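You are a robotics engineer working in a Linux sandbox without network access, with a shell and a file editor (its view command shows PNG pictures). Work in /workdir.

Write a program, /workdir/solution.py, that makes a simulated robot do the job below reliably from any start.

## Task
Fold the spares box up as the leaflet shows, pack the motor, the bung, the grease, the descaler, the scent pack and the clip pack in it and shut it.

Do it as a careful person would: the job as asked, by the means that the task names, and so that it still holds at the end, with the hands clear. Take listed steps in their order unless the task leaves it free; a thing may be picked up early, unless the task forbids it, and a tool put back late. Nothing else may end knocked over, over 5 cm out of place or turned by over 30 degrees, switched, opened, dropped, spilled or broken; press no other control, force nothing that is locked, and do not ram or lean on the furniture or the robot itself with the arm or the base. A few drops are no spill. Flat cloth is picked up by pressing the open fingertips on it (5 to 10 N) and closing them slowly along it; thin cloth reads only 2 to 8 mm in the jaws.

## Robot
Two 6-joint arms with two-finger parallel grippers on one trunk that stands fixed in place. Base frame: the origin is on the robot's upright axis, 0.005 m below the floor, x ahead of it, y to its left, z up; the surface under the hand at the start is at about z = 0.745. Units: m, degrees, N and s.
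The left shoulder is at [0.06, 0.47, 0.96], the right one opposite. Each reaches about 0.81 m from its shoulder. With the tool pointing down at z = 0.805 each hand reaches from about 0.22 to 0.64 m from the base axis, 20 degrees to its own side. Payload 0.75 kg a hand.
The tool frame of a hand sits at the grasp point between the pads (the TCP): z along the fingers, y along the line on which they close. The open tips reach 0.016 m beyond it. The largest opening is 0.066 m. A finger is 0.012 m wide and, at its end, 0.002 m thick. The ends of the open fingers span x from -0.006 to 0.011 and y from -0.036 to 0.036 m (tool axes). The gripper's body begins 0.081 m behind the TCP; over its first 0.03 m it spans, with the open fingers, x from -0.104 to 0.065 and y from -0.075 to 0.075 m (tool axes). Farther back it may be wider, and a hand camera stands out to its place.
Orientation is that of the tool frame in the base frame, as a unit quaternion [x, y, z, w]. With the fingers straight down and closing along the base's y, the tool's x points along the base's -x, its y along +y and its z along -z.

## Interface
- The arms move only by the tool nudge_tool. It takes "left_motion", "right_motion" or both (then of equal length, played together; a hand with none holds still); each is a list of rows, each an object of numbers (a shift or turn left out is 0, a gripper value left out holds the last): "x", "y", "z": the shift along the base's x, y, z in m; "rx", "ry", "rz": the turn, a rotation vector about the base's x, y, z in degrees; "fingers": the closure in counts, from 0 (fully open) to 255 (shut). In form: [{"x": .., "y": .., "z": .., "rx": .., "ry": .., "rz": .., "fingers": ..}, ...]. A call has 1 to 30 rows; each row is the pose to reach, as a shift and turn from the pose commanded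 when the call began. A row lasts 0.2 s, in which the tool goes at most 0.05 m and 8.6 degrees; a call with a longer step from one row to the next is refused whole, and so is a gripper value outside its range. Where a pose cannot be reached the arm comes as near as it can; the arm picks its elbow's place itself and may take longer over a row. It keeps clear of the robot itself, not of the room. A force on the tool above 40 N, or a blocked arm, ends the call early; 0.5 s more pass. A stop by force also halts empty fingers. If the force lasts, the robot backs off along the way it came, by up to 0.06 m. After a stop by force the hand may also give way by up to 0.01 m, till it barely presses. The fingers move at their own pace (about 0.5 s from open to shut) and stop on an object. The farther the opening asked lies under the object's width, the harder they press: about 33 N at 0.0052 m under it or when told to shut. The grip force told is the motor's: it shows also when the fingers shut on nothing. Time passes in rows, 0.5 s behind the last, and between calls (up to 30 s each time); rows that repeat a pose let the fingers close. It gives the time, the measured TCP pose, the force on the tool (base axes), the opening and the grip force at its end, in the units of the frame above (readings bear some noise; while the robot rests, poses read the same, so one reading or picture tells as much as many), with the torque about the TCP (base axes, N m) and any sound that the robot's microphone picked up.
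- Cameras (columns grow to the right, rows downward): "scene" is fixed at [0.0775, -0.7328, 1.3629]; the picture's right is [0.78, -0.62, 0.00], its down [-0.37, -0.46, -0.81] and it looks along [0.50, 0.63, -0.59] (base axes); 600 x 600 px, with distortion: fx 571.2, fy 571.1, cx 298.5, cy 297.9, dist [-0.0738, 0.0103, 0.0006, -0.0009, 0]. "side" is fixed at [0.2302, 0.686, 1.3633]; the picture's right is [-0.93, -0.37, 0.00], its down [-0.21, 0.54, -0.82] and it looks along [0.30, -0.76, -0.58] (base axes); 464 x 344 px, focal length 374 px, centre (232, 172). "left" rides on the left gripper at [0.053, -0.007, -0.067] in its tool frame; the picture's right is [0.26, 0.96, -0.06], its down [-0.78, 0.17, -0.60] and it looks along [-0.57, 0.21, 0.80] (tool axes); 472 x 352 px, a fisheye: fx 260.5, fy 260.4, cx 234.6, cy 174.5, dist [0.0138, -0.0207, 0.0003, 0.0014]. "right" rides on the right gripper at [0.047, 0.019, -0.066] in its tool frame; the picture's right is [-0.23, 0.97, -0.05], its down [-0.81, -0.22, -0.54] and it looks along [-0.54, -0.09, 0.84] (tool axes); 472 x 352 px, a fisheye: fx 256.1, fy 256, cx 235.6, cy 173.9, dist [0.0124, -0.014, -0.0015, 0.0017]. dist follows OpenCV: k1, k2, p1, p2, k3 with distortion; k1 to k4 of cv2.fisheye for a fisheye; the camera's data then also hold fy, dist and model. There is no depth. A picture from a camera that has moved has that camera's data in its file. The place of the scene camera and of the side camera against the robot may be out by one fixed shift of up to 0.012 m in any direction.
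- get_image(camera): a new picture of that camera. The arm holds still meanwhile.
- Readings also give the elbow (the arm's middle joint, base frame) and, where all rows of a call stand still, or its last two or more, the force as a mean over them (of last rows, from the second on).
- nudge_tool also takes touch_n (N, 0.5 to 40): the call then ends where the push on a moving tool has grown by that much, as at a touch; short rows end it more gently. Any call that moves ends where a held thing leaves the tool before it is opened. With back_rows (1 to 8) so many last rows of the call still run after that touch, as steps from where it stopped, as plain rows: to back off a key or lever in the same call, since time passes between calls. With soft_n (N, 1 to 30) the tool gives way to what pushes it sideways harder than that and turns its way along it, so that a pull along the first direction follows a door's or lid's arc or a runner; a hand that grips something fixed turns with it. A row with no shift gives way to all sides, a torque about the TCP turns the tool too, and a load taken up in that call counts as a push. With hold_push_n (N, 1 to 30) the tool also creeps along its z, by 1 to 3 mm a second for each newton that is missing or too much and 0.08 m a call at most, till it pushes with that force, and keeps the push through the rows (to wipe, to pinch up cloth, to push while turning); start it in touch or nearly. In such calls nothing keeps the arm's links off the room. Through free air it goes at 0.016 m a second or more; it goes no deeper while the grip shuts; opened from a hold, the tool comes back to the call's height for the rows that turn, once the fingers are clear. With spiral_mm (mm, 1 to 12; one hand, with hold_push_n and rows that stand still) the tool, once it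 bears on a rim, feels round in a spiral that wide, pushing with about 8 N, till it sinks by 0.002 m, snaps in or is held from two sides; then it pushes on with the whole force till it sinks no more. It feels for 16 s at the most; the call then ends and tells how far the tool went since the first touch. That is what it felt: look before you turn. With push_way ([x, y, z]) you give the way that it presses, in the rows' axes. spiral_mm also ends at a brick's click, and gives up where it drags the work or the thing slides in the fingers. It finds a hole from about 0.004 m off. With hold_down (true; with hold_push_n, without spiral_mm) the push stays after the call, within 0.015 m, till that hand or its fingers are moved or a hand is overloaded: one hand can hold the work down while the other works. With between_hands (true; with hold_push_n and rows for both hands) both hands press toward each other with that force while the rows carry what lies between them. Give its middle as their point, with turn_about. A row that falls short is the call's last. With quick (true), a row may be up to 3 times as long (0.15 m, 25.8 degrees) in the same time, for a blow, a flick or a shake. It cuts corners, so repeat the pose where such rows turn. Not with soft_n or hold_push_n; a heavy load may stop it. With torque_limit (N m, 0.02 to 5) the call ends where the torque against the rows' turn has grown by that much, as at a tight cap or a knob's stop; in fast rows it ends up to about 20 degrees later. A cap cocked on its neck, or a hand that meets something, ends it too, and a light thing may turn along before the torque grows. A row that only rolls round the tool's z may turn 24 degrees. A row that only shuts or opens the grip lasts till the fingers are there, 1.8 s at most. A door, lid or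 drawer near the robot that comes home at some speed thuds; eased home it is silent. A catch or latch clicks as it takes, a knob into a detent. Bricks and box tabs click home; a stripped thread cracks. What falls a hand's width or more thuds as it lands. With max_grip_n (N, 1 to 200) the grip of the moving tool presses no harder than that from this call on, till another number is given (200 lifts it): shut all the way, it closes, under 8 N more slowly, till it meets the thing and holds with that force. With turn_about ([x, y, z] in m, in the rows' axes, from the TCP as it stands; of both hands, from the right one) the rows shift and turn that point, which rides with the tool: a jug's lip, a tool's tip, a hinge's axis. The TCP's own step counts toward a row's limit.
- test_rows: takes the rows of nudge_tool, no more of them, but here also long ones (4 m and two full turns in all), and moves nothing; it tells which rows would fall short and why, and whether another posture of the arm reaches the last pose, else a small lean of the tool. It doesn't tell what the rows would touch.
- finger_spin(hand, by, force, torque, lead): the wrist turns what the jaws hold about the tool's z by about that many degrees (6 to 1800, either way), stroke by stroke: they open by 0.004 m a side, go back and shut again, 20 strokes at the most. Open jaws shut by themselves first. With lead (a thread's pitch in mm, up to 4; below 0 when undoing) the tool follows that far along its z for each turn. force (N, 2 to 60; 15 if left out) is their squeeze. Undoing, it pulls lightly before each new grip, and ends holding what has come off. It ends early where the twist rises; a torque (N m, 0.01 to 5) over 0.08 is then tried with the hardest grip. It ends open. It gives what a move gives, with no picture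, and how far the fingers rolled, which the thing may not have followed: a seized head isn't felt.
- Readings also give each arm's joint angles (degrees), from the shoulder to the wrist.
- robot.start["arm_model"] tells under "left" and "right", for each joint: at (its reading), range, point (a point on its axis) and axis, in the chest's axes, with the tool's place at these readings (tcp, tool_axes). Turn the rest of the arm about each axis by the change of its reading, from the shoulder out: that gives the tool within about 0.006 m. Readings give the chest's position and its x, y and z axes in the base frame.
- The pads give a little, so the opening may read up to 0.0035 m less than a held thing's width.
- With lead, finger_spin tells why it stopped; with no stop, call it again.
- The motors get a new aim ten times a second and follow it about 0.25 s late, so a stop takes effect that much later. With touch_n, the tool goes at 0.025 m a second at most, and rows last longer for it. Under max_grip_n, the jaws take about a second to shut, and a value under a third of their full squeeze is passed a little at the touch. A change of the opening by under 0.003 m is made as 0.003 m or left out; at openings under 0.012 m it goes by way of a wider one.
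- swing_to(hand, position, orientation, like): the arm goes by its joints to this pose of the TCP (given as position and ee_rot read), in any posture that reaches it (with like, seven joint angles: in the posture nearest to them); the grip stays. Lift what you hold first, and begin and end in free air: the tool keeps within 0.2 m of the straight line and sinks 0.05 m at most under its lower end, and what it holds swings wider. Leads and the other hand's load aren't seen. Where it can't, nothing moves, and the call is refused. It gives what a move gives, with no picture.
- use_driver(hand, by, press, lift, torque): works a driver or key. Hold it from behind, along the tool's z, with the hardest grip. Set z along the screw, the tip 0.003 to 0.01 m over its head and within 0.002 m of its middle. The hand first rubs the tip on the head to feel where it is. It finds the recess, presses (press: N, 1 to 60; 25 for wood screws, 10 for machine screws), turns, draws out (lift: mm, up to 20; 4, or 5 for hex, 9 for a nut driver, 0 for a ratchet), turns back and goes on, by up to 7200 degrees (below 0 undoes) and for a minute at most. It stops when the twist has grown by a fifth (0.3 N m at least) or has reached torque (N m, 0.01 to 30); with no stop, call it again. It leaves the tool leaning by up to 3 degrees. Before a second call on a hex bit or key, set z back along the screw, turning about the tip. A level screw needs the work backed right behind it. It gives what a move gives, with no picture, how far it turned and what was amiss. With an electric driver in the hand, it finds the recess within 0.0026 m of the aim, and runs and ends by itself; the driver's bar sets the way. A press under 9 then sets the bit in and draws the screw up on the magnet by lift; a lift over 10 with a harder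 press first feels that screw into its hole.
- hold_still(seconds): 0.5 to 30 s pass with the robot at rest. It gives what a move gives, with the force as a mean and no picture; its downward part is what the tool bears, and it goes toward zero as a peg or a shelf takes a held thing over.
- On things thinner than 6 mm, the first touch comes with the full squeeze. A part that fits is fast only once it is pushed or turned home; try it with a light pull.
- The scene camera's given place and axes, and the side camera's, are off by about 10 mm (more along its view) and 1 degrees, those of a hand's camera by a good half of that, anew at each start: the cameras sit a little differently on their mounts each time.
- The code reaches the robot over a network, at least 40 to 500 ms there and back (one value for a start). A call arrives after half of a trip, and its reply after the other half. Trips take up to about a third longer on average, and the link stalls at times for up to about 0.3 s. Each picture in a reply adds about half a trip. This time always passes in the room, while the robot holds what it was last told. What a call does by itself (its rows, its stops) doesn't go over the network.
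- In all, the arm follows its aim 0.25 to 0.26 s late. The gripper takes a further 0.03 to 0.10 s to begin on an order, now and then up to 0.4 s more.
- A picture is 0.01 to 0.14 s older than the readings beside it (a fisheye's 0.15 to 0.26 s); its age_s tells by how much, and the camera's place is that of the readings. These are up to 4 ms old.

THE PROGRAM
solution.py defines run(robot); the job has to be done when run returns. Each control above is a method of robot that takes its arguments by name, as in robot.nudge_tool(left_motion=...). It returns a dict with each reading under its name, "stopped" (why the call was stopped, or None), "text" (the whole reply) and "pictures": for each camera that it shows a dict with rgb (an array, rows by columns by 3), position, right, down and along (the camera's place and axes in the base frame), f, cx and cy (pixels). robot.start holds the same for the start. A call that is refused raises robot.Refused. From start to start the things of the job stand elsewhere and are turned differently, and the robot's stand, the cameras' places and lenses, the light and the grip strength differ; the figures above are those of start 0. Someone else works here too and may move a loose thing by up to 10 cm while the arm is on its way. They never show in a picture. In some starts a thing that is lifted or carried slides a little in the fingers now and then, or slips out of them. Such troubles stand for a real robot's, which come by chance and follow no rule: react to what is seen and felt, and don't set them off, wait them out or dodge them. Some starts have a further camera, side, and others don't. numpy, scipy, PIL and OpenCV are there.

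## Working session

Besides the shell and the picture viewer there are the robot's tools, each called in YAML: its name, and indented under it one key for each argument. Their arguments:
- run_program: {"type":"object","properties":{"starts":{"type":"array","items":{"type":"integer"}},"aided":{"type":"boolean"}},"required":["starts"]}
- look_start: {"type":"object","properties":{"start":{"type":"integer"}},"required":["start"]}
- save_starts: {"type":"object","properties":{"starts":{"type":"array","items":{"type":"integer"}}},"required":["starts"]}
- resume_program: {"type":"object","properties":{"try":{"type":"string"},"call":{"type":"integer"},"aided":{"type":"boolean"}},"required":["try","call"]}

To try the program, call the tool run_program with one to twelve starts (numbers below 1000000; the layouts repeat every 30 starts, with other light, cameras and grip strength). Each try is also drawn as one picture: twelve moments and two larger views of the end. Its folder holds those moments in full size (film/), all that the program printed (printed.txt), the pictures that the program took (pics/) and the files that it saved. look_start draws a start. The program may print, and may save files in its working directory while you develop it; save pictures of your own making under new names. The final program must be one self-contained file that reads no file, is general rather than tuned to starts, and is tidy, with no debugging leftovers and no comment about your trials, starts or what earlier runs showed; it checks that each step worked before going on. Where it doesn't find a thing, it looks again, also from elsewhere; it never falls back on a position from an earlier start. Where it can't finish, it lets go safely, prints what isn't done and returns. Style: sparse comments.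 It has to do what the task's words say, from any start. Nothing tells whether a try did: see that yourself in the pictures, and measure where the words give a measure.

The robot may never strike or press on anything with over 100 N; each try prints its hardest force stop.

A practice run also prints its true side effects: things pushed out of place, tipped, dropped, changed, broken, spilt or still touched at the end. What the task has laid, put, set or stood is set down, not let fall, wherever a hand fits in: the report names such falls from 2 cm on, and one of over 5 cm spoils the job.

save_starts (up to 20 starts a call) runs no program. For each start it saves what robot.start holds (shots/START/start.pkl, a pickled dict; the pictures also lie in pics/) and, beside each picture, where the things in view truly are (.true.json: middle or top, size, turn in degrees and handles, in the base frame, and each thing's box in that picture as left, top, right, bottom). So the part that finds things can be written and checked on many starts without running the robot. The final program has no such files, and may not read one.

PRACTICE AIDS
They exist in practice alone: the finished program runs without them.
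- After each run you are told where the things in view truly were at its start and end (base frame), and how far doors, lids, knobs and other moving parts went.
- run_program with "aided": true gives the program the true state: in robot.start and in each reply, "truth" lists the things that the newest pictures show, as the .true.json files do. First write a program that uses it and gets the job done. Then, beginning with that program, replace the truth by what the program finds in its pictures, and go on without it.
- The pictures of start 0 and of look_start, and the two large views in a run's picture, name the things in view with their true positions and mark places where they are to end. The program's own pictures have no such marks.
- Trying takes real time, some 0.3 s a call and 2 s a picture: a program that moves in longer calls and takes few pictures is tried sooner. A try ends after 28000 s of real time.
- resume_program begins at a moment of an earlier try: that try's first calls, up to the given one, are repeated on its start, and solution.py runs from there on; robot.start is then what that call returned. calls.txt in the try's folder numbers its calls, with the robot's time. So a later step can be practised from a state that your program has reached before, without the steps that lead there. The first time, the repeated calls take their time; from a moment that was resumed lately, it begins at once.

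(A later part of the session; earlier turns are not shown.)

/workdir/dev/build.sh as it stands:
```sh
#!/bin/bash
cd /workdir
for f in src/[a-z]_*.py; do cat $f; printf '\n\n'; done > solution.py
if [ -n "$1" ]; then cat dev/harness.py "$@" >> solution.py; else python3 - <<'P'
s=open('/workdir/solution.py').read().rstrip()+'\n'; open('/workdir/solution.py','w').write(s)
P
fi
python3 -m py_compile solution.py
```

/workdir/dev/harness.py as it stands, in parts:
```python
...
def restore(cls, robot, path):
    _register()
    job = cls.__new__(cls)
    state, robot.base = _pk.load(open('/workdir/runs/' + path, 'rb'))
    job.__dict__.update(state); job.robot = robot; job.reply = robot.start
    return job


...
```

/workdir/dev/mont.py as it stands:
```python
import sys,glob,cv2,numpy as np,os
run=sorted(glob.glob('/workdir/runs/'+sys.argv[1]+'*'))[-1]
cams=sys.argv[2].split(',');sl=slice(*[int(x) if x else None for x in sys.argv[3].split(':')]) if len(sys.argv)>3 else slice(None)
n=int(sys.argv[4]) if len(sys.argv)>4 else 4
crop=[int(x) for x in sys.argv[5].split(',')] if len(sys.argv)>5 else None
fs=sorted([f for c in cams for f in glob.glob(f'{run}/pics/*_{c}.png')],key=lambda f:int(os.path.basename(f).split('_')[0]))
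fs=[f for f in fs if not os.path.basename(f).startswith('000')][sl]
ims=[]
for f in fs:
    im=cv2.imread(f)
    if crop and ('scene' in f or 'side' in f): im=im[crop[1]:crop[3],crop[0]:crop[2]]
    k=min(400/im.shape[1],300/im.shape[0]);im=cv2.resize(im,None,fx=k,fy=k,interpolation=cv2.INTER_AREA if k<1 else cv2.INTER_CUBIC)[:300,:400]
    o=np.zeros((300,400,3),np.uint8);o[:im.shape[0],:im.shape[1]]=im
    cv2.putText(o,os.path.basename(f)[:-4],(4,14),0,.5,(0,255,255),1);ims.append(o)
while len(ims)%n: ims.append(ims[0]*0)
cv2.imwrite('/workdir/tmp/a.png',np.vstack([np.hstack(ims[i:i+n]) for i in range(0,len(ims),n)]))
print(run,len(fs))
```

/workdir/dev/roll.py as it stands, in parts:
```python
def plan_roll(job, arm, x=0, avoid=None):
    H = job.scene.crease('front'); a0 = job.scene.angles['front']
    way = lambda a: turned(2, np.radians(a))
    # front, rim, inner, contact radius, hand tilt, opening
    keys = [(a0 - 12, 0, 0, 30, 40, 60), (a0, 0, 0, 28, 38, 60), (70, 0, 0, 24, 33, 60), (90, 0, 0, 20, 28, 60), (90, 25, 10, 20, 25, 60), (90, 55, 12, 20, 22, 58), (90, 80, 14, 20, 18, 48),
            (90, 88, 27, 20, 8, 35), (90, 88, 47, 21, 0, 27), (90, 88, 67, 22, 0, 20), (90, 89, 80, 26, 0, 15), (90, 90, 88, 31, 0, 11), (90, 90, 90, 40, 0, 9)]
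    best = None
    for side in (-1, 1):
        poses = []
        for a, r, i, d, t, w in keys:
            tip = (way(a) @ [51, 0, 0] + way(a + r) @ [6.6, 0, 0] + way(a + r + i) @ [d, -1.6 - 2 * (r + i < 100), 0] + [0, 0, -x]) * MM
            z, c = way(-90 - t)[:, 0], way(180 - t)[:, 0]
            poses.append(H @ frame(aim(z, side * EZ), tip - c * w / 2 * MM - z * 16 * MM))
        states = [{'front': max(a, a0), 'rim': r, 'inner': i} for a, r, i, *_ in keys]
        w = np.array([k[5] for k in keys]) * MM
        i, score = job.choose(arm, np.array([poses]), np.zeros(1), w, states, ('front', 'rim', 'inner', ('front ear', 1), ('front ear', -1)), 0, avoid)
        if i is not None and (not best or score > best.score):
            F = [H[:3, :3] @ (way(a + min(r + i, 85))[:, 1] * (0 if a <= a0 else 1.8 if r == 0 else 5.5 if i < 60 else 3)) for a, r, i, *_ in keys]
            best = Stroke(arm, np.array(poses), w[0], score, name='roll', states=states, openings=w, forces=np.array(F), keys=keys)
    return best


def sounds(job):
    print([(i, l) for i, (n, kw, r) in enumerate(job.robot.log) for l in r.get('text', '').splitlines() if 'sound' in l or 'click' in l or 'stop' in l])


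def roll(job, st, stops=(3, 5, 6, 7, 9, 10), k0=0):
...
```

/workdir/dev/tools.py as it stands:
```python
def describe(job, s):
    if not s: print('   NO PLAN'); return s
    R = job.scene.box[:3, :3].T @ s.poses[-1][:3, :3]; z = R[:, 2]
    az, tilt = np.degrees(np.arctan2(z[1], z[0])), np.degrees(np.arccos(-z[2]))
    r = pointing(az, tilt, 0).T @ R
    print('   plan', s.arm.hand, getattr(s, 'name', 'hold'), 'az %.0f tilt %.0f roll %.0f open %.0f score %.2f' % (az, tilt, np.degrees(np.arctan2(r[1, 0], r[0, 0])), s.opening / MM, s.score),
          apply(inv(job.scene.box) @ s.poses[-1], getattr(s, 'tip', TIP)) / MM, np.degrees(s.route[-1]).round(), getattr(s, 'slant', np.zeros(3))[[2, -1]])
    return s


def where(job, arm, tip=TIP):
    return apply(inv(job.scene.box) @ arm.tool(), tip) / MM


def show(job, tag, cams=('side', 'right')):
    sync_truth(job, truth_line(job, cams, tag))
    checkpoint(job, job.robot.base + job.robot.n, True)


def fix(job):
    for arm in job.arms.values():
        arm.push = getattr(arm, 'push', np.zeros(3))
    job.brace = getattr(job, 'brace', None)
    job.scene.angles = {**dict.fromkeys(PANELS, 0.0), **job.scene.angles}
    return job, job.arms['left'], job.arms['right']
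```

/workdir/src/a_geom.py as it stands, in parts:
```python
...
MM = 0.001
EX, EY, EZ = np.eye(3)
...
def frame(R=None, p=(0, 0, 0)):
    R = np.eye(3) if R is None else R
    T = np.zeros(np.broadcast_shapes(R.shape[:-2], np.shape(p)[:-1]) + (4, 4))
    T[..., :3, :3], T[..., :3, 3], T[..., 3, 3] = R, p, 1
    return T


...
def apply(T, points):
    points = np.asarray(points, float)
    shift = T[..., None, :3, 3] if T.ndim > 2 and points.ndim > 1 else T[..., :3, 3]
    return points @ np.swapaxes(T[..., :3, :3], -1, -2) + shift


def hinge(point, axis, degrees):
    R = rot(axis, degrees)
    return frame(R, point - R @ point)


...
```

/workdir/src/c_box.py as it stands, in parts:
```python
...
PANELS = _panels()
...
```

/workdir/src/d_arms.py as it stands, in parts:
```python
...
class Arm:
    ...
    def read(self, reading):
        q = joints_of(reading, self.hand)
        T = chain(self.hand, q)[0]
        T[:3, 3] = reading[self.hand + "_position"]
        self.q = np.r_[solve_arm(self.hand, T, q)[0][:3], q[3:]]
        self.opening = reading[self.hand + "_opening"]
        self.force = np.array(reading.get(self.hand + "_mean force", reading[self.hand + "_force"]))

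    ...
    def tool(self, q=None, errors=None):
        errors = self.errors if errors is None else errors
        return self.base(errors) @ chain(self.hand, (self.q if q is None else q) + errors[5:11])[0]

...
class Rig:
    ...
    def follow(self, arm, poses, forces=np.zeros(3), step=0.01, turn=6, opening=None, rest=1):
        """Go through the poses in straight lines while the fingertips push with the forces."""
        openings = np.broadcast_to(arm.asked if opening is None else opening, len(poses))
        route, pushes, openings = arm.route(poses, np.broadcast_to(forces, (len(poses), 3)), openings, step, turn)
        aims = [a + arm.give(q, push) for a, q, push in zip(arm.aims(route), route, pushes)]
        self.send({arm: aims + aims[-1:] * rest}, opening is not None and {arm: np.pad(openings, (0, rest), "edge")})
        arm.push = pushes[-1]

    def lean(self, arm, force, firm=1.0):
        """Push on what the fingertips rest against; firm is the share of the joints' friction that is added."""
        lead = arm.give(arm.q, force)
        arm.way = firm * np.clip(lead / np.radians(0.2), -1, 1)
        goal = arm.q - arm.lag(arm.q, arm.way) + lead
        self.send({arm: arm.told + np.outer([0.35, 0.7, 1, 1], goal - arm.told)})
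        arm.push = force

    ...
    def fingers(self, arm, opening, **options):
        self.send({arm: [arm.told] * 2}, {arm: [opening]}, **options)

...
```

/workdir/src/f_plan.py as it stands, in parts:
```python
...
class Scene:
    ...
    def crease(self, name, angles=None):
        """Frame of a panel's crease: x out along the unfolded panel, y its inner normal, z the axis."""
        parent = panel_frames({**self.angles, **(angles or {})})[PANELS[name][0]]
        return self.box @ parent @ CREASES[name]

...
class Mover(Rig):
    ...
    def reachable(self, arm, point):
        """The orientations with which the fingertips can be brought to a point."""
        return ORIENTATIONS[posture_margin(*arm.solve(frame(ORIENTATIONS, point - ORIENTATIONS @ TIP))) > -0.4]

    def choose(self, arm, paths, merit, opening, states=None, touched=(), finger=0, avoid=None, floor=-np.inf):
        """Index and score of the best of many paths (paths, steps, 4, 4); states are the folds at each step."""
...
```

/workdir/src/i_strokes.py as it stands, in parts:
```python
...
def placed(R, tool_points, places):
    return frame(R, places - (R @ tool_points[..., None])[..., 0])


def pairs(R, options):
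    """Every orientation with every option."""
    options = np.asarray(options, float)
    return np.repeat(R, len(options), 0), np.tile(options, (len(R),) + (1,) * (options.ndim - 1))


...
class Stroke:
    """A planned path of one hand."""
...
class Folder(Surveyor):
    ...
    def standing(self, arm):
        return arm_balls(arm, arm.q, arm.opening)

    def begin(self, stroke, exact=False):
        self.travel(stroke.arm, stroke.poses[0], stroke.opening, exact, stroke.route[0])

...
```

resume_program:
  try: "027_start21"
  call: 186
  aided: true

```text
start 21: the program ran to its end; ended at 605 s after 25 calls; force stops 0; side effects: spares left side is still touched; picture: runs/029_start21/film.png
truly, at the start (base frame, m): spares box middle [0.398, 0.012, 0.747], turned -2.0 degrees; motor middle [0.555, 0.48, 0.76], turned 17.0 degrees; spares box inside top [0.398, 0.013, 0.748], turned -2.0 degrees; bung middle [0.4, 0.423, 0.756], turned 64.0 degrees; grease middle [0.532, -0.232, 0.756], turned 166.0 degrees; descaler middle [0.581, 0.314, 0.757], turned 69.0 degrees; scent pack middle [0.711, -0.208, 0.758], turned 161.0 degrees; clip pack middle [0.424, -0.312, 0.754], turned -153.0 degrees; spares box wall top middle [0.392, -0.124, 0.747], turned to -0.0 degrees (shut 90.0, open 0.0); spares box front wall middle [0.393, -0.096, 0.747], turned to -0.0 degrees (shut 90.0, open 0.0); spares box left front ear middle [0.277, -0.091, 0.747], turned to -0.0 degrees (shut 90.0, open 0.0); spares box inner wall middle [0.391, -0.153, 0.747], turned to -0.0 degrees (shut 90.0, open 0.0); spares box left side middle [0.28, 0.016, 0.747], turned to -0.0 degrees (shut 90.0, open 0.0); spares box left back ear middle [0.285, 0.123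, 0.747], turned to 0.0 degrees (shut 90.0, open 0.0); spares box left lid wing middle [0.299, 0.228, 0.747], turned to 0.0 degrees (shut 90.0, open 0.0); spares box right front ear middle [0.51, -0.1, 0.747], turned to -0.0 degrees (shut 90.0, open 0.0)
truly, at the end (base frame, m): spares box middle [0.406, 0.009, 0.747], turned -1.0 degrees; motor middle [0.555, 0.48, 0.76], turned 17.0 degrees; spares box inside top [0.406, 0.011, 0.748], turned -1.0 degrees; bung middle [0.4, 0.423, 0.756], turned 64.0 degrees; grease middle [0.542, -0.232, 0.756], turned 173.0 degrees; descaler middle [0.581, 0.314, 0.757], turned 69.0 degrees; scent pack middle [0.711, -0.208, 0.758], turned 161.0 degrees; clip pack middle [0.424, -0.312, 0.754], turned -153.0 degrees; spares box left side middle [0.315, 0.012, 0.772], turned to 92.0 degrees (shut 90.0, open 0.0); spares box inner wall middle [0.403, -0.081, 0.803], turned to 63.8 degrees (shut 90.0, open 0.0); spares box wall top middle [0.403, -0.104, 0.79], turned to 41.6 degrees (shut 90.0, open 0.0); spares box front wall middle [0.403, -0.088, 0.767], turned to 51.5 degrees (shut 90.0, open 0.0); spares box left back ear middle [0.345, 0.095, 0.771], turned to 77.3 degrees (shut 90.0, open 0.0); spares box right front ear middle [0.471, -0.076, 0.777], turned to 79.8 degrees (shut 90.0, open 0.0); spares box left front ear middle [0.342, -0.068, 0.771], turned to 89.3 degrees (shut 90.0, open 0.0); spares box right side middle [0.502, 0.007, 0.772], turned to 80.3 degrees (shut 90.0, open 0.0)
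truly, parts that move: spares box wall top turns from 90 (shut) to 0 (open) degrees: -0 at the start, -0 to 73.5 on the way, 41.6 at the end; spares box front wall turns from 90 (shut) to 0 (open) degrees: -0 at the start, -0 to 90.6 on the way, 51.5 at the end; spares box left front ear turns from 90 (shut) to 0 (open) degrees: -0 at the start, -0 to 90.1 on the way, 89.3 at the end; spares box inner wall turns from 90 (shut) to 0 (open) degrees: -0 at the start, -0 to 110.2 on the way, 63.8 at the end; spares box left side turns from 90 (shut) to 0 (open) degrees: -0 at the start, -0 to 92 on the way, 92 at the end; spares box left back ear turns from 90 (shut) to 0 (open) degrees: 0 at the start, 0 to 77.3 on the way, 77.3 at the end; spares box left lid wing turns from 90 (shut) to 0 (open) degrees: 0 at the start, 0 to 0 on the way, 0 at the end; spares box right front ear turns from 90 (shut) to 0 (open) degrees: -0 at the start, -0 to 108.7 on the way, 79.8 at the end
   plan right roll az -90 tilt 0 roll -90 open 60 score -0.19 [  7.  -77.9  12. ] [49. 49. 69.  2. 61. 49.] [0. 0.]
(90, 0, 0, 20, 28, 60)[-1.5  2.5  0.9] 59.8 0N #190 box (([-0.4,5.6,1.4]),1,0) Fwall=90 Iwall=3 LBear=77 LFear=90 Lside=92 RFear=90 Wtop=4
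(90, 55, 12, 20, 22, 58)[ 0.1 -0.9  1.9] 59.8 0N #192 box (([0.6,7.6,1.4]),2,0) Fwall=90 Iwall=12 LBear=77 LFear=90 Lside=92 RFear=103 Wtop=45
(90, 80, 14, 20, 18, 48)[-0.   0.2  4.3] 47.5 1N #194 box (([-0.4,5.6,1.4]),1,0) Fwall=90 Iwall=14 LBear=77 LFear=90 Lside=92 RFear=109 Rside=83 Wtop=67
(90, 88, 27, 20, 8, 35)[0.6 2.3 7.9] 33.8 0N #196 box (([-0.4,5.6,1.4]),1,0) Fwall=90 Iwall=27 LBear=77 LFear=90 Lside=92 RFear=106 Rside=88 Wtop=72
(90, 88, 47, 21, 0, 27)[1.  3.8 5.1] 28.4 0N #198 box (([-0.4,5.6,1.4]),1,0) Fwall=89 Iwall=51 LBear=77 LFear=90 Lside=92 RFear=92 Rside=87 Wtop=74
(90, 88, 67, 22, 0, 20)[0.8 0.3 3.8] 20.5 5N #201 box (([-0.4,4.6,1.4]),0,0) Fwall=88 Iwall=86 LBear=77 LFear=90 Lside=92 RFear=89 Rside=88 Wtop=71
(90, 90, 88, 31, 0, 11)[0.8 0.9 7.9] 12.2 7N #203 box (([-0.4,4.6,1.4]),1,0) Fwall=89 Iwall=100 LBear=77 LFear=90 Lside=92 RFear=90 Rside=88 Wtop=72
(90, 90, 90, 40, 0, 9)[ 1.3  1.5 15.7] 11.9 14N #205 box (([-0.4,5.6,1.4]),1,0) Fwall=90 Iwall=102 LBear=77 LFear=90 Lside=92 RFear=90 Rside=88 Wtop=71
shut 8.6 #207 box (([-0.4,6.6,1.4]),1,0) Fwall=90 Iwall=110 LBear=77 LFear=90 Lside=92 RFear=90 Rside=88 Wtop=70
free #211 box (([0.6,3.6,1.4]),1,0) Fwall=52 Iwall=64 LBear=77 LFear=89 Lside=92 RFear=80 Rside=80 Wtop=42
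[(13, 'stopped in row 5 (right hand): the held thing left the tool; the commanded pose is now the measured one')]
real time 74
```

```bash
cd /workdir && cat > dev/e16.py <<'E'
def experiment(robot):
    job, L, R = fix(restore(Folder, robot, '027_start21/ck_186.pkl'))
    H = job.scene.crease(('side', -1))
    job.follow(L, [hinge(H[:3, 3], H[:3, 2], -4.5) @ L.tool()], -4 * EZ, step=0.003)
    show(job, 'upright', ('right',))
    roll(job, describe(job, plan_roll(job, R, 10, job.standing(L))), (6, 7, 8, 9, 11))
E
dev/build.sh dev/tools.py dev/roll.py dev/e16.py; python3 dev/mont.py 028 left,right,side : 3
```

```text
/workdir/runs/028_start21 9
```

resume_program:
  try: "027_start21"
  call: 186
  aided: true

```text
start 21: the program ran to its end; ended at 603 s after 21 calls; force stops 0; side effects: spares inner is still touched; spares left side is still touched; picture: runs/030_start21/film.png
truly, at the start (base frame, m): spares box middle [0.398, 0.012, 0.747], turned -2.0 degrees; motor middle [0.555, 0.48, 0.76], turned 17.0 degrees; spares box inside top [0.398, 0.013, 0.748], turned -2.0 degrees; bung middle [0.4, 0.423, 0.756], turned 64.0 degrees; grease middle [0.532, -0.232, 0.756], turned 166.0 degrees; descaler middle [0.581, 0.314, 0.757], turned 69.0 degrees; scent pack middle [0.711, -0.208, 0.758], turned 161.0 degrees; clip pack middle [0.424, -0.312, 0.754], turned -153.0 degrees; spares box wall top middle [0.392, -0.124, 0.747], turned to -0.0 degrees (shut 90.0, open 0.0); spares box front wall middle [0.393, -0.096, 0.747], turned to -0.0 degrees (shut 90.0, open 0.0); spares box left front ear middle [0.277, -0.091, 0.747], turned to -0.0 degrees (shut 90.0, open 0.0); spares box inner wall middle [0.391, -0.153, 0.747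], turned to -0.0 degrees (shut 90.0, open 0.0); spares box left side middle [0.28, 0.016, 0.747], turned to -0.0 degrees (shut 90.0, open 0.0); spares box left back ear middle [0.285, 0.123, 0.747], turned to 0.0 degrees (shut 90.0, open 0.0); spares box left lid wing middle [0.299, 0.228, 0.747], turned to 0.0 degrees (shut 90.0, open 0.0); spares box right front ear middle [0.51, -0.1, 0.747], turned to -0.0 degrees (shut 90.0, open 0.0)
truly, at the end (base frame, m): spares box middle [0.4, 0.01, 0.747], turned -2.0 degrees; motor middle [0.555, 0.48, 0.76], turned 17.0 degrees; spares box inside top [0.4, 0.011, 0.748], turned -2.0 degrees; bung middle [0.4, 0.423, 0.756], turned 64.0 degrees; grease middle [0.542, -0.232, 0.756], turned 173.0 degrees; descaler middle [0.581, 0.314, 0.757], turned 69.0 degrees; scent pack middle [0.711, -0.208, 0.758], turned 161.0 degrees; clip pack middle [0.424, -0.312, 0.754], turned -153.0 degrees; spares box left side middle [0.308, 0.013, 0.773], turned to 88.0 degrees (shut 90.0, open 0.0); spares box inner wall middle [0.397, -0.073, 0.807], turned to 35.4 degrees (shut 90.0, open 0.0); spares box wall top middle [0.396, -0.097, 0.794], turned to 60.6 degrees (shut 90.0, open 0.0); spares box front wall middle [0.397, -0.085, 0.769], turned to 58.3 degrees (shut 90.0, open 0.0); spares box left back ear middle [0.338, 0.096, 0.773], turned to 77.3 degrees (shut 90.0, open 0.0); spares box right front ear middle [0.464, -0.075, 0.777], turned to 82.0 degrees (shut 90.0, open 0.0); spares box left front ear middle [0.334, -0.068, 0.774], turned to 86.6 degrees (shut 90.0, open 0.0); spares box right side middle [0.496, 0.007, 0.772], turned to 80.5 degrees (shut 90.0, open 0.0)
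truly, parts that move: spares box wall top turns from 90 (shut) to 0 (open) degrees: -0 at the start, -0 to 95.9 on the way, 60.6 at the end; spares box front wall turns from 90 (shut) to 0 (open) degrees: -0 at the start, -0 to 90.6 on the way, 58.3 at the end; spares box left front ear turns from 90 (shut) to 0 (open) degrees: -0 at the start, -0 to 90.2 on the way, 86.6 at the end; spares box inner wall turns from 90 (shut) to 0 (open) degrees: -0 at the start, -0 to 62 on the way, 35.4 at the end; spares box left side turns from 90 (shut) to 0 (open) degrees: -0 at the start, -0 to 92 on the way, 88 at the end; spares box left back ear turns from 90 (shut) to 0 (open) degrees: 0 at the start, 0 to 77.3 on the way, 77.3 at the end; spares box left lid wing turns from 90 (shut) to 0 (open) degrees: 0 at the start, 0 to 0 on the way, 0 at the end; spares box right front ear turns from 90 (shut) to 0 (open) degrees: -0 at the start, -0 to 109.2 on the way, 82 at the end
upright #188 box (([-1.4,6.6,1.4]),1,0) Fwall=43 Iwall=1 LBear=77 LFear=84 Lside=88 RFear=72 Wtop=1
   plan right roll az -90 tilt 0 roll -90 open 60 score -0.17 [  7.  -77.9  12. ] [49. 49. 69.  2. 61. 49.] [0. 0.]
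(90, 80, 14, 20, 18, 48)[-0.2  1.1  4. ] 47.5 1N #193 box (([-0.4,7.6,1.4]),1,0) Fwall=90 Iwall=12 LBear=77 LFear=90 Lside=88 RFear=109 Rside=83 Wtop=69
(90, 88, 27, 20, 8, 35)[-0.7  2.4  4.4] 34.9 0N #195 box (([-0.4,5.6,1.4]),1,0) Fwall=90 Iwall=12 LBear=77 LFear=90 Lside=89 RFear=105 Rside=92 Wtop=89
(90, 88, 47, 21, 0, 27)[-0.1  5.1 11. ] 27.4 2N #197 box (([-1.4,5.6,1.4]),1,0) Fwall=90 Iwall=13 LBear=77 LFear=90 Lside=89 RFear=104 Rside=92 Wtop=90
(90, 88, 67, 22, 0, 20)[ 0.1  6.6 16.4] 25.6 15N #199 box (([0.6,5.6,1.4]),1,0) Fwall=90 Iwall=14 LBear=77 LFear=90 Lside=89 RFear=103 Rside=92 Wtop=90
(90, 90, 88, 31, 0, 11)[-0.1  9.5 27.5] 24.1 21N #201 box (([-0.4,5.6,1.4]),1,0) Fwall=90 Iwall=17 LBear=77 LFear=90 Lside=89 RFear=102 Rside=92 Wtop=90
shut 13.7 #203 box (([-0.4,7.6,1.4]),2,0) Fwall=90 Iwall=62 LBear=77 LFear=90 Lside=90 RFear=90 Rside=90 Wtop=96
free #207 box (([-3.4,0.6,1.4]),-1,0) Fwall=58 Iwall=35 LBear=77 LFear=87 Lside=88 RFear=82 Rside=80 Wtop=61
[]
real time 74
```

View /workdir/tmp/a.png

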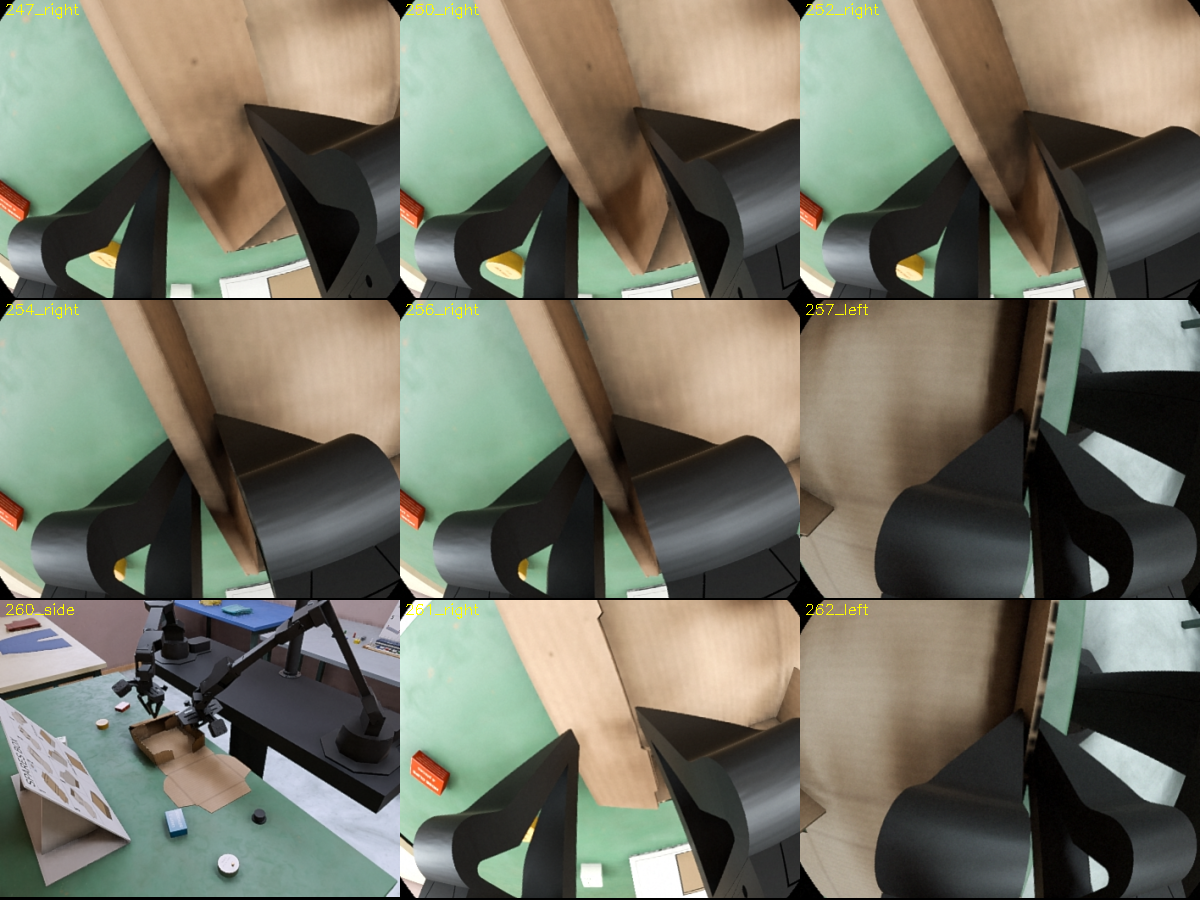

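```bash
cd /workdir && cat > dev/e16.py <<'E'
def experiment(robot):
    job, L, R = fix(restore(Folder, robot, '027_start21/ck_198.pkl'))
    H = job.scene.crease(('side', -1))
    job.follow(L, [hinge(H[:3, 3], H[:3, 2], -4.5) @ L.tool()], -4 * EZ, step=0.003)
    show(job, 'upright', ('right',))
    keep = dict(job.scene.angles); job.scene.angles.update(front=43, rim=0, inner=0)
    st = plan_roll(job, R, 10)
    job.scene.angles = keep
    roll(job, st, (8, 9, 10, 11, 12), 8)
E
python3 - <<'E'
s=open('/workdir/dev/roll.py').read()
a=s.index('    keys = ['); b=s.index('    best = None')
s=s[:a]+'''    keys = [(a0 - 12, 0, 0, 36, 40, 60), (a0, 0, 0, 36, 38, 60), (70, 0, 0, 36, 33, 60), (90, 0, 0, 36, 28, 60), (90, 20, 10, 36, 25, 60), (90, 48, 12, 36, 22, 60), (90, 72, 18, 36, 18, 56),
            (90, 72, 40, 36, 8, 47), (90, 75, 60, 36, 0, 38), (90, 85, 65, 36, 0, 29), (90, 85, 80, 37, 0, 20), (90, 80, 95, 38, 0, 13), (90, 90, 90, 39, 0, 9)]
'''+s[b:]
s=s.replace("5.5 if i < 60 else 3)","3.4)")
open('/workdir/dev/roll.py','w').write(s)
E
dev/build.sh dev/tools.py dev/roll.py dev/e16.py
```

```text
(no output)
```

resume_program:
  try: "027_start21"
  call: 198
  aided: true

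```text
start 21: the program ran to its end; ended at 608 s after 18 calls; force stops 0; side effects: spares left side is still touched; picture: runs/031_start21/film.png
truly, at the start (base frame, m): spares box middle [0.398, 0.012, 0.747], turned -2.0 degrees; motor middle [0.555, 0.48, 0.76], turned 17.0 degrees; spares box inside top [0.398, 0.013, 0.748], turned -2.0 degrees; bung middle [0.4, 0.423, 0.756], turned 64.0 degrees; grease middle [0.532, -0.232, 0.756], turned 166.0 degrees; descaler middle [0.581, 0.314, 0.757], turned 69.0 degrees; scent pack middle [0.711, -0.208, 0.758], turned 161.0 degrees; clip pack middle [0.424, -0.312, 0.754], turned -153.0 degrees; spares box wall top middle [0.392, -0.124, 0.747], turned to -0.0 degrees (shut 90.0, open 0.0); spares box front wall middle [0.393, -0.096, 0.747], turned to -0.0 degrees (shut 90.0, open 0.0); spares box left front ear middle [0.277, -0.091, 0.747], turned to -0.0 degrees (shut 90.0, open 0.0); spares box inner wall middle [0.391, -0.153, 0.747], turned to -0.0 degrees (shut 90.0, open 0.0); spares box left side middle [0.28, 0.016, 0.747], turned to -0.0 degrees (shut 90.0, open 0.0); spares box left back ear middle [0.285, 0.123, 0.747], turned to 0.0 degrees (shut 90.0, open 0.0); spares box left lid wing middle [0.299, 0.228, 0.747], turned to 0.0 degrees (shut 90.0, open 0.0); spares box right front ear middle [0.51, -0.1, 0.747], turned to -0.0 degrees (shut 90.0, open 0.0)
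truly, at the end (base frame, m): spares box middle [0.402, 0.01, 0.747], turned -2.0 degrees; motor middle [0.555, 0.48, 0.76], turned 17.0 degrees; spares box inside top [0.402, 0.012, 0.748], turned -2.0 degrees; bung middle [0.4, 0.423, 0.756], turned 64.0 degrees; grease middle [0.542, -0.232, 0.756], turned 173.0 degrees; descaler middle [0.581, 0.314, 0.757], turned 69.0 degrees; scent pack middle [0.711, -0.208, 0.758], turned 161.0 degrees; clip pack middle [0.424, -0.312, 0.754], turned -153.0 degrees; spares box left side middle [0.309, 0.013, 0.772], turned to 87.8 degrees (shut 90.0, open 0.0); spares box inner wall middle [0.399, -0.079, 0.805], turned to 47.3 degrees (shut 90.0, open 0.0); spares box wall top middle [0.398, -0.102, 0.79], turned to 53.0 degrees (shut 90.0, open 0.0); spares box left back ear middle [0.339, 0.097, 0.773], turned to 77.3 degrees (shut 90.0, open 0.0); spares box front wall middle [0.399, -0.087, 0.767], turned to 51.3 degrees (shut 90.0, open 0.0); spares box right front ear middle [0.467, -0.075, 0.777], turned to 79.7 degrees (shut 90.0, open 0.0); spares box left front ear middle [0.336, -0.068, 0.773], turned to 85.6 degrees (shut 90.0, open 0.0); spares box right side middle [0.497, 0.007, 0.772], turned to 80.3 degrees (shut 90.0, open 0.0)
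truly, parts that move: spares box wall top turns from 90 (shut) to 0 (open) degrees: -0 at the start, -0 to 92.9 on the way, 53 at the end; spares box front wall turns from 90 (shut) to 0 (open) degrees: -0 at the start, -0 to 89.9 on the way, 51.3 at the end; spares box left front ear turns from 90 (shut) to 0 (open) degrees: -0 at the start, -0 to 85.6 on the way, 85.6 at the end; spares box inner wall turns from 90 (shut) to 0 (open) degrees: -0 at the start, -0 to 83.4 on the way, 47.3 at the end; spares box left side turns from 90 (shut) to 0 (open) degrees: -0 at the start, -0 to 91.7 on the way, 87.8 at the end; spares box left back ear turns from 90 (shut) to 0 (open) degrees: 0 at the start, 0 to 77.3 on the way, 77.3 at the end; spares box left lid wing turns from 90 (shut) to 0 (open) degrees: 0 at the start, 0 to 0 on the way, 0 at the end; spares box right front ear turns from 90 (shut) to 0 (open) degrees: -0 at the start, -0 to 79.7 on the way, 79.7 at the end
upright #200 box (([-1.4,5.6,1.4]),0,0) Fwall=90 Iwall=51 LBear=77 Lside=88 RBear=76 Rside=87 Wtop=72
(90, 75, 60, 36, 0, 38)[-0.7  1.6  1.8] 38.9 0N #202 box (([-0.4,5.6,1.4]),1,0) Fwall=90 Iwall=51 LBear=77 Lside=89 RBear=76 Rside=88 Wtop=81
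(90, 85, 65, 36, 0, 29)[-0.6  0.8  3. ] 28.4 2N #204 box (([-0.4,6.6,1.4]),1,0) Fwall=89 Iwall=55 LBear=77 Lside=89 RBear=76 Rside=89 Wtop=91
(90, 85, 80, 37, 0, 20)[-0.   1.6  2.6] 20.9 4N #206 box (([-0.4,5.6,1.4]),1,0) Fwall=89 Iwall=68 LBear=77 Lside=89 RBear=76 Rside=90 Wtop=93
(90, 80, 95, 38, 0, 13)[-0.4  2.8  4.4] 18.4 18N #208 box (([-0.4,5.6,1.4]),1,0) Fwall=89 Iwall=79 LBear=77 Lside=89 RBear=76 Rside=89 Wtop=86
(90, 90, 90, 39, 0, 9)[-0.5  3.9  6.8] 18.0 18N #210 box (([-0.4,5.6,1.4]),1,0) Fwall=89 Iwall=80 LBear=77 Lside=89 RBear=76 Rside=89 Wtop=85
shut 17.3 #212 box (([-0.4,5.6,1.4]),1,0) Fwall=89 Iwall=83 LBear=77 Lside=89 RBear=76 Rside=89 Wtop=83
free #216 box (([-2.4,2.6,1.4]),0,0) Fwall=51 Iwall=47 LBear=77 LFear=86 Lside=88 RFear=80 Rside=80 Wtop=53
[]
real time 38
```

```bash
cd /workdir && cat > dev/e16.py <<'E'
def experiment(robot):
    job, L, R = fix(restore(Folder, robot, '028_start21/ck_205.pkl'))
    H = job.scene.crease(('side', -1))
    tell = lambda t: show(job, t + str(where(job, R)) + ' %.1f %.0fN' % (R.opening / MM, job.reply.get('right_gripper_force', 0)) + str(R.force), ('right',))
    job.follow(L, [hinge(H[:3, 3], H[:3, 2], -4.5) @ L.tool()], -4 * EZ, step=0.003)
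    tell('upright')
    job.fingers(R, 0.006)
    tell('grip')
    T = R.tool()
    for f in (8, 14, 20, 25):
        job.follow(R, [T], -f * EZ, rest=2)
        tell('push %d' % f)
    sounds(job)
    job.follow(R, [R.tool()], opening=0.03, rest=3)
    job.follow(R, [frame(None, EZ * 0.06) @ T])
    show(job, 'free')
E
dev/build.sh dev/tools.py dev/roll.py dev/e16.py
```

```text
(no output)
```

resume_program:
  try: "028_start21"
  call: 205
  aided: true

```text
start 21: the program ran to its end; ended at 617 s after 17 calls; force stops 0; side effects: spares left side is still touched; picture: runs/032_start21/film.png
truly, at the start (base frame, m): spares box middle [0.398, 0.012, 0.747], turned -2.0 degrees; motor middle [0.555, 0.48, 0.76], turned 17.0 degrees; spares box inside top [0.398, 0.013, 0.748], turned -2.0 degrees; bung middle [0.4, 0.423, 0.756], turned 64.0 degrees; grease middle [0.532, -0.232, 0.756], turned 166.0 degrees; descaler middle [0.581, 0.314, 0.757], turned 69.0 degrees; scent pack middle [0.711, -0.208, 0.758], turned 161.0 degrees; clip pack middle [0.424, -0.312, 0.754], turned -153.0 degrees; spares box wall top middle [0.392, -0.124, 0.747], turned to -0.0 degrees (shut 90.0, open 0.0); spares box front wall middle [0.393, -0.096, 0.747], turned to -0.0 degrees (shut 90.0, open 0.0); spares box left front ear middle [0.277, -0.091, 0.747], turned to -0.0 degrees (shut 90.0, open 0.0); spares box inner wall middle [0.391, -0.153, 0.747], turned to -0.0 degrees (shut 90.0, open 0.0); spares box left side middle [0.28, 0.016, 0.747], turned to -0.0 degrees (shut 90.0, open 0.0); spares box left back ear middle [0.285, 0.123, 0.747], turned to 0.0 degrees (shut 90.0, open 0.0); spares box left lid wing middle [0.299, 0.228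, 0.747], turned to 0.0 degrees (shut 90.0, open 0.0); spares box right front ear middle [0.51, -0.1, 0.747], turned to -0.0 degrees (shut 90.0, open 0.0)
truly, at the end (base frame, m): spares box middle [0.404, 0.013, 0.747], turned -1.0 degrees; motor middle [0.555, 0.48, 0.76], turned 17.0 degrees; spares box inside top [0.404, 0.014, 0.748], turned -1.0 degrees; bung middle [0.4, 0.423, 0.756], turned 64.0 degrees; grease middle [0.542, -0.232, 0.756], turned 173.0 degrees; descaler middle [0.581, 0.314, 0.757], turned 69.0 degrees; scent pack middle [0.711, -0.208, 0.758], turned 161.0 degrees; clip pack middle [0.424, -0.312, 0.754], turned -153.0 degrees; spares box left side middle [0.312, 0.015, 0.773], turned to 88.4 degrees (shut 90.0, open 0.0); spares box inner wall middle [0.402, -0.077, 0.803], turned to 64.6 degrees (shut 90.0, open 0.0); spares box wall top middle [0.402, -0.101, 0.79], turned to 41.7 degrees (shut 90.0, open 0.0); spares box left back ear middle [0.341, 0.099, 0.773], turned to 77.2 degrees (shut 90.0, open 0.0); spares box front wall middle [0.402, -0.085, 0.767], turned to 51.3 degrees (shut 90.0, open 0.0); spares box right front ear middle [0.47, -0.072, 0.777], turned to 79.7 degrees (shut 90.0, open 0.0); spares box left front ear middle [0.339, -0.066, 0.773], turned to 86.0 degrees (shut 90.0, open 0.0); spares box back wall middle [0.406, 0.12, 0.747], turned to 0.0 degrees (shut 90.0, open 0.0)
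truly, parts that move: spares box wall top turns from 90 (shut) to 0 (open) degrees: -0 at the start, -0 to 73.4 on the way, 41.7 at the end; spares box front wall turns from 90 (shut) to 0 (open) degrees: -0 at the start, -0 to 90 on the way, 51.3 at the end; spares box left front ear turns from 90 (shut) to 0 (open) degrees: -0 at the start, -0 to 86 on the way, 86 at the end; spares box inner wall turns from 90 (shut) to 0 (open) degrees: -0 at the start, -0 to 110.8 on the way, 64.6 at the end; spares box left side turns from 90 (shut) to 0 (open) degrees: -0 at the start, -0 to 91.7 on the way, 88.4 at the end; spares box left back ear turns from 90 (shut) to 0 (open) degrees: 0 at the start, 0 to 77.3 on the way, 77.2 at the end; spares box left lid wing turns from 90 (shut) to 0 (open) degrees: 0 at the start, 0 to 0 on the way, 0 at the end; spares box right front ear turns from 90 (shut) to 0 (open) degrees: -0 at the start, -0 to 79.7 on the way, 79.7 at the end
upright[  4.6 -77.8  17.6] 9.0 9N[ 3.9  2.2 -1. ] #208 box (([-1.4,6.6,1.4]),0,0) Fwall=90 Iwall=109 LBear=77 Lside=89 RBear=76 Rside=88 Wtop=68
grip[  6.  -78.1  17.6] 8.6 16N[ 3.2  2.  -0.1] #210 box (([-1.4,6.6,1.4]),1,0) Fwall=90 Iwall=110 LBear=77 Lside=89 RBear=76 Rside=88 Wtop=70
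push 8[  6.5 -79.5  17.3] 8.6 16N[4.8 3.4 4.9] #212 box (([-0.4,5.6,1.4]),1,0) Fwall=90 Iwall=110 LBear=77 Lside=89 RBear=76 Rside=88 Wtop=70
push 14[  6.5 -79.2  17.2] 8.6 16N[ 2.3  1.  14.6] #214 box (([-0.4,5.6,1.4]),1,0) Fwall=90 Iwall=110 LBear=77 Lside=89 RBear=76 Rside=88 Wtop=70
push 20[  6.7 -78.6  17. ] 8.6 16N[-2.1 -2.8 18.9] #216 box (([-0.4,5.6,1.4]),1,0) Fwall=90 Iwall=109 LBear=77 Lside=89 RBear=76 Rside=88 Wtop=71
push 25[  6.4 -79.1  17. ] 8.6 16N[ 5.7  6.7 13.2] #218 box (([-0.4,5.6,1.4]),1,0) Fwall=90 Iwall=109 LBear=77 Lside=89 RBear=76 Rside=88 Wtop=71
[(1, 'stopped in row 1 (right hand): the held thing left the tool; the commanded pose is now the measured one')]
free #222 box (([-0.4,4.6,1.4]),1,0) Fwall=51 Iwall=65 LBear=77 LFear=86 Lside=88 RFear=80 Wtop=42
real time 36
```

```bash
cd /workdir && cat >> dev/roll.py <<'E'


def plan_rim_press(job, arm, xs, avoid=None):
    B = job.scene.box
    spots = np.array([(x, -77.5, 52.6) for x in xs]) * MM
    R = job.reachable(arm, apply(B, spots.mean(0)))
    R, spots = pairs(R[(R[:, 2, 2] < -0.6) & (abs(R[:, 2, 0]) < 0.25) & (abs(R[:, :, 0] @ B[:3, 1]) > 0.7)], spots)
    down = placed(R, np.array([3, 0, 16]) * MM, apply(B, spots))
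    merit = R[:, 2, 2] - 8 * R[:, 2, 0] ** 2 + abs(R[:, :, 0] @ B[:3, 1])
    paths = np.stack([frame(None, EZ * 0.015) @ down, down], 1)
    i, score = job.choose(arm, paths, merit, 0, None, tuple(PANELS), 0, avoid)
    return i is not None and Stroke(arm, paths[i], 0, score, states=[{}])
E
cat > dev/e16.py <<'E'
def experiment(robot):
    job, L, R = fix(restore(Folder, robot, '028_start21/ck_208.pkl'))
    tell = lambda t: show(job, t + str(where(job, L)) + ' %.1f %.0fN' % (R.opening / MM, job.reply.get('right_gripper_force', 0)) + str(L.force), ('left',))
    job.follow(R, [R.tool()], -4 * EZ)
    job.fingers(L, 0.03)
    job.follow(L, [L.tool() @ frame(None, -0.04 * EZ)])
    tell('left free')
    st = describe(job, plan_rim_press(job, L, (-50, -65, -80), job.standing(R)))
    job.begin(st, exact=True)
    tell('above')
    job.follow(L, st.poses[1:], step=0.005)
    job.lean(L, -8 * EZ, 0.3)
    tell('push 8')
    job.fingers(R, 0.011)
    tell('loose')
    for f in (14, 20, 24):
        job.lean(L, -f * EZ, 0.3)
        tell('push %d' % f)
    job.follow(R, [R.tool()], opening=0.03, rest=3)
    tell('open')
    job.follow(L, [L.tool(), st.poses[0]])
    job.follow(R, [frame(None, EZ * 0.06) @ R.tool()])
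    show(job, 'free')
    sounds(job)
E
dev/build.sh dev/tools.py dev/roll.py dev/e16.py; python3 dev/dry.py 028_start21 208 | tail -20
```

```text
left free[-90.2  30.6  55.5] 8.3 0N[-3.7  5.1  7. ] #209 box None 
   plan left hold az -11 tilt 50 roll 90 open 0 score 0.19 [-80.8 -77.4  53.2] [-79.  51.  74.  66.  54. -13.] [0. 0.]
above[-80.8 -77.2  68.1] 8.3 0N[-3.7  5.1  7. ] #210 box None 
push 8[-80.8 -77.1  53. ] 8.3 0N[-3.7  5.1  7. ] #211 box None 
loose[-80.8 -77.1  53. ] 11.0 0N[-3.7  5.1  7. ] #212 box None 
push 14[-80.8 -77.   52.9] 11.0 0N[-3.7  5.1  7. ] #213 box None 
push 20[-80.8 -76.8  52.8] 11.0 0N[-3.7  5.1  7. ] #214 box None 
push 24[-80.8 -76.7  52.7] 11.0 0N[-3.7  5.1  7. ] #215 box None 
open[-80.8 -76.7  52.7] 30.0 0N[-3.7  5.1  7. ] #216 box None 
free #218 box None 
[]
real time 0
```

resume_program:
  try: "028_start21"
  call: 208
  aided: true

```text
start 21: the program ran to its end; ended at 629 s after 18 calls; force stops 0; side effects: spares front is still touched; spares roll is still touched; spares inner is still touched; picture: runs/033_start21/film.png
truly, at the start (base frame, m): spares box middle [0.398, 0.012, 0.747], turned -2.0 degrees; motor middle [0.555, 0.48, 0.76], turned 17.0 degrees; spares box inside top [0.398, 0.013, 0.748], turned -2.0 degrees; bung middle [0.4, 0.423, 0.756], turned 64.0 degrees; grease middle [0.532, -0.232, 0.756], turned 166.0 degrees; descaler middle [0.581, 0.314, 0.757], turned 69.0 degrees; scent pack middle [0.711, -0.208, 0.758], turned 161.0 degrees; clip pack middle [0.424, -0.312, 0.754], turned -153.0 degrees; spares box wall top middle [0.392, -0.124, 0.747], turned to -0.0 degrees (shut 90.0, open 0.0); spares box front wall middle [0.393, -0.096, 0.747], turned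 to -0.0 degrees (shut 90.0, open 0.0); spares box left front ear middle [0.277, -0.091, 0.747], turned to -0.0 degrees (shut 90.0, open 0.0); spares box inner wall middle [0.391, -0.153, 0.747], turned to -0.0 degrees (shut 90.0, open 0.0); spares box left side middle [0.28, 0.016, 0.747], turned to -0.0 degrees (shut 90.0, open 0.0); spares box left back ear middle [0.285, 0.123, 0.747], turned to 0.0 degrees (shut 90.0, open 0.0); spares box left lid wing middle [0.299, 0.228, 0.747], turned to 0.0 degrees (shut 90.0, open 0.0); spares box right front ear middle [0.51, -0.1, 0.747], turned to -0.0 degrees (shut 90.0, open 0.0)
truly, at the end (base frame, m): spares box middle [0.407, 0.008, 0.748], turned -1.0 degrees; motor middle [0.555, 0.48, 0.76], turned 17.0 degrees; spares box inside top [0.407, 0.01, 0.75], turned -1.0 degrees; bung middle [0.4, 0.423, 0.756], turned 64.0 degrees; grease middle [0.542, -0.232, 0.756], turned 173.0 degrees; descaler middle [0.581, 0.314, 0.757], turned 69.0 degrees; scent pack middle [0.711, -0.208, 0.758], turned 161.0 degrees; clip pack middle [0.424, -0.312, 0.754], turned -153.0 degrees; spares box inner wall middle [0.405, -0.065, 0.775], turned to 105.1 degrees (shut 90.0, open 0.0); spares box front wall middle [0.405, -0.074, 0.772], turned to 89.5 degrees (shut 90.0, open 0.0); spares box wall top middle [0.405, -0.071, 0.799], turned to 70.2 degrees (shut 90.0, open 0.0); spares box right front ear middle [0.468, -0.072, 0.773], turned to 89.6 degrees (shut 90.0, open 0.0); spares box left side middle [0.315, 0.01, 0.774], turned to 89.4 degrees (shut 90.0, open 0.0); spares box right side middle [0.499, 0.006, 0.774], turned to 88.3 degrees (shut 90.0, open 0.0); spares box right back ear middle [0.473, 0.092, 0.776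], turned to 76.0 degrees (shut 90.0, open 0.0); spares box left back ear middle [0.345, 0.094, 0.776], turned to 77.2 degrees (shut 90.0, open 0.0)
truly, parts that move: spares box wall top turns from 90 (shut) to 0 (open) degrees: -0 at the start, -0 to 70.2 on the way, 70.2 at the end; spares box front wall turns from 90 (shut) to 0 (open) degrees: -0 at the start, -0 to 90 on the way, 89.5 at the end; spares box left front ear turns from 90 (shut) to 0 (open) degrees: -0 at the start, -0 to 89.6 on the way, 89.6 at the end; spares box inner wall turns from 90 (shut) to 0 (open) degrees: -0 at the start, -0 to 110.2 on the way, 105.1 at the end; spares box left side turns from 90 (shut) to 0 (open) degrees: -0 at the start, -0 to 91.7 on the way, 89.4 at the end; spares box left back ear turns from 90 (shut) to 0 (open) degrees: 0 at the start, 0 to 77.3 on the way, 77.2 at the end; spares box left lid wing turns from 90 (shut) to 0 (open) degrees: 0 at the start, 0 to 0 on the way, 0 at the end; spares box right front ear turns from 90 (shut) to 0 (open) degrees: -0 at the start, -0 to 89.9 on the way, 89.6 at the end
left free[-87.7  28.9  61.7] 8.3 22N[ 4.9 -5.9 -3.9] #212 box (([-0.4,5.6,1.4]),1,0) Fwall=90 Iwall=110 LBear=77 LFear=90 Lside=92 RFear=90 Rside=88 Wtop=70
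   plan left hold az -11 tilt 50 roll 90 open 0 score 0.19 [-80.8 -77.4  53.2] [-79.  51.  74.  66.  54. -13.] [0. 0.]
above[-81.  -76.9  67.7] 8.3 22N[-1.5  9.2  2.7] #216 box (([-0.4,5.6,1.4]),1,0) Fwall=90 Iwall=110 LBear=77 Lside=91 RBear=76 RFear=90 Rside=88 Wtop=70
push 8[-79.4 -81.5  55.6] 8.3 21N[ 1.  -2.2  8.5] #219 box (([-0.4,5.6,1.4]),1,0) Fwall=90 Iwall=110 LBear=77 Lside=91 RBear=76 RFear=90 Rside=88 Wtop=70
loose[-79.5 -81.6  55.6] 12.6 8N[ 0.4 -3.5  8. ] #221 box (([0.6,3.6,1.4]),1,0) Fwall=90 Iwall=105 LBear=77 Lside=90 RBear=76 RFear=90 Rside=88 Wtop=70
push 14[-80.3 -81.9  55.6] 12.2 8N[-0.1 -2.2 13.6] #223 box (([-0.4,5.6,1.4]),1,0) Fwall=90 Iwall=105 LBear=77 Lside=90 RBear=76 RFear=90 Rside=88 Wtop=70
push 20[-80.2 -82.1  55.2] 12.2 7N[-1.8  1.6 22.6] #225 box (([-0.4,5.6,2.4]),1,1) Fwall=90 Iwall=105 LBear=77 Lside=90 RBear=76 RFear=90 Rside=88 Wtop=70
Traceback (most recent call last):
  File "solution.py", line 1209, in run
    experiment(r)
    ~~~~~~~~~~^^^
  File "solution.py", line 1358, in experiment
    job.lean(L, -f * EZ, 0.3)
    ~~~~~~~~^^^^^^^^^^^^^^^^^
  File "solution.py", line 489, in lean
    self.send({arm: arm.told + np.outer([0.35, 0.7, 1, 1], goal - arm.told)})
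    ~~~~~~~~~^^^^^^^^^^^^^^^^^^^^^^^^^^^^^^^^^^^^^^^^^^^^^^^^^^^^^^^^^^^^^^^^
  File "solution.py", line 473, in send
    raise Trouble(why)
devstate.Trouble: a move fell short

real time 44
```

```bash
cd /workdir && cat dev/util.py dev/rect.py; ls runs/007_start21/pics | head -60
```

```text
import sys,json,glob,pickle,os
sys.path.insert(0,'/workdir/src')
for _f in sorted(glob.glob('/workdir/src/[a-z]_*.py')):
    exec(compile(open(_f).read(),_f,'exec'))
np.set_printoptions(precision=3,suppress=True,linewidth=200)
def truth(i):
    d={}
    for f in glob.glob(f'/workdir/shots/{i}/pics/*.true.json'):
        for t in json.load(open(f))['things']:
            t.pop('box',None); d[t['name']]=t
    return d
def start(i): return pickle.load(open(f'/workdir/shots/{i}/start.pkl','rb'))
def true_box(d):
    b=d['spares box']
    return frame(rot(EZ,b['yaw']),b['centre'])
def loadpic(path):
    d=json.load(open(path[:-4]+'.json')); d['rgb']=cv2.imread(path)[...,::-1]
    return Picture(d)
def tile(ims,n):
    ims=list(ims)
    while len(ims)%n: ims.append(ims[0]*0)
    return np.vstack([np.hstack(ims[i:i+n]) for i in range(0,len(ims),n)])
def save(name,rgb): cv2.imwrite('/workdir/tmp/'+name+'.png',np.ascontiguousarray(rgb[...,::-1]) if rgb.ndim==3 else rgb)
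exec(open('/workdir/dev/util.py').read())
ims=[]
for i in (5,16,22):
    p=Picture(start(i)['pictures']['scene']);B=true_box(truth(i))
    s=3
    X,Y=np.meshgrid(np.arange(-170*s,170*s)/s,np.arange(-220*s,350*s)/s)
    P=apply(B,np.stack([X,Y,X*0+1.5],-1)*MM)
    ims.append(sample(p.rgb,p.project(P)))
save('a',cv2.resize(np.hstack(ims),None,fx=.62,fy=.62,interpolation=cv2.INTER_AREA))
000_left.json
000_left.png
000_right.json
000_right.png
000_scene.json
000_scene.png
000_side.json
000_side.png
005_left.json
005_left.png
008_left.json
008_left.png
010_left.json
010_left.png
013_left.json
013_left.png
016_left.json
016_left.png
019_left.json
019_left.png
022_left.json
022_left.png
024_left.json
024_left.png
029_left.json
029_left.png
031_left.json
031_left.png
034_left.json
034_left.png
039_right.json
039_right.png
042_right.json
042_right.png
044_right.json
044_right.png
047_right.json
047_right.png
050_right.json
050_right.png
052_right.json
052_right.png
056_right.json
056_right.png
059_right.json
059_right.png
061_right.json
061_right.png
064_right.json
064_right.png
066_right.json
066_right.png
081_right.json
081_right.png
083_side.json
083_side.png
085_right.json
085_right.png
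086_side.json
086_side.png
```

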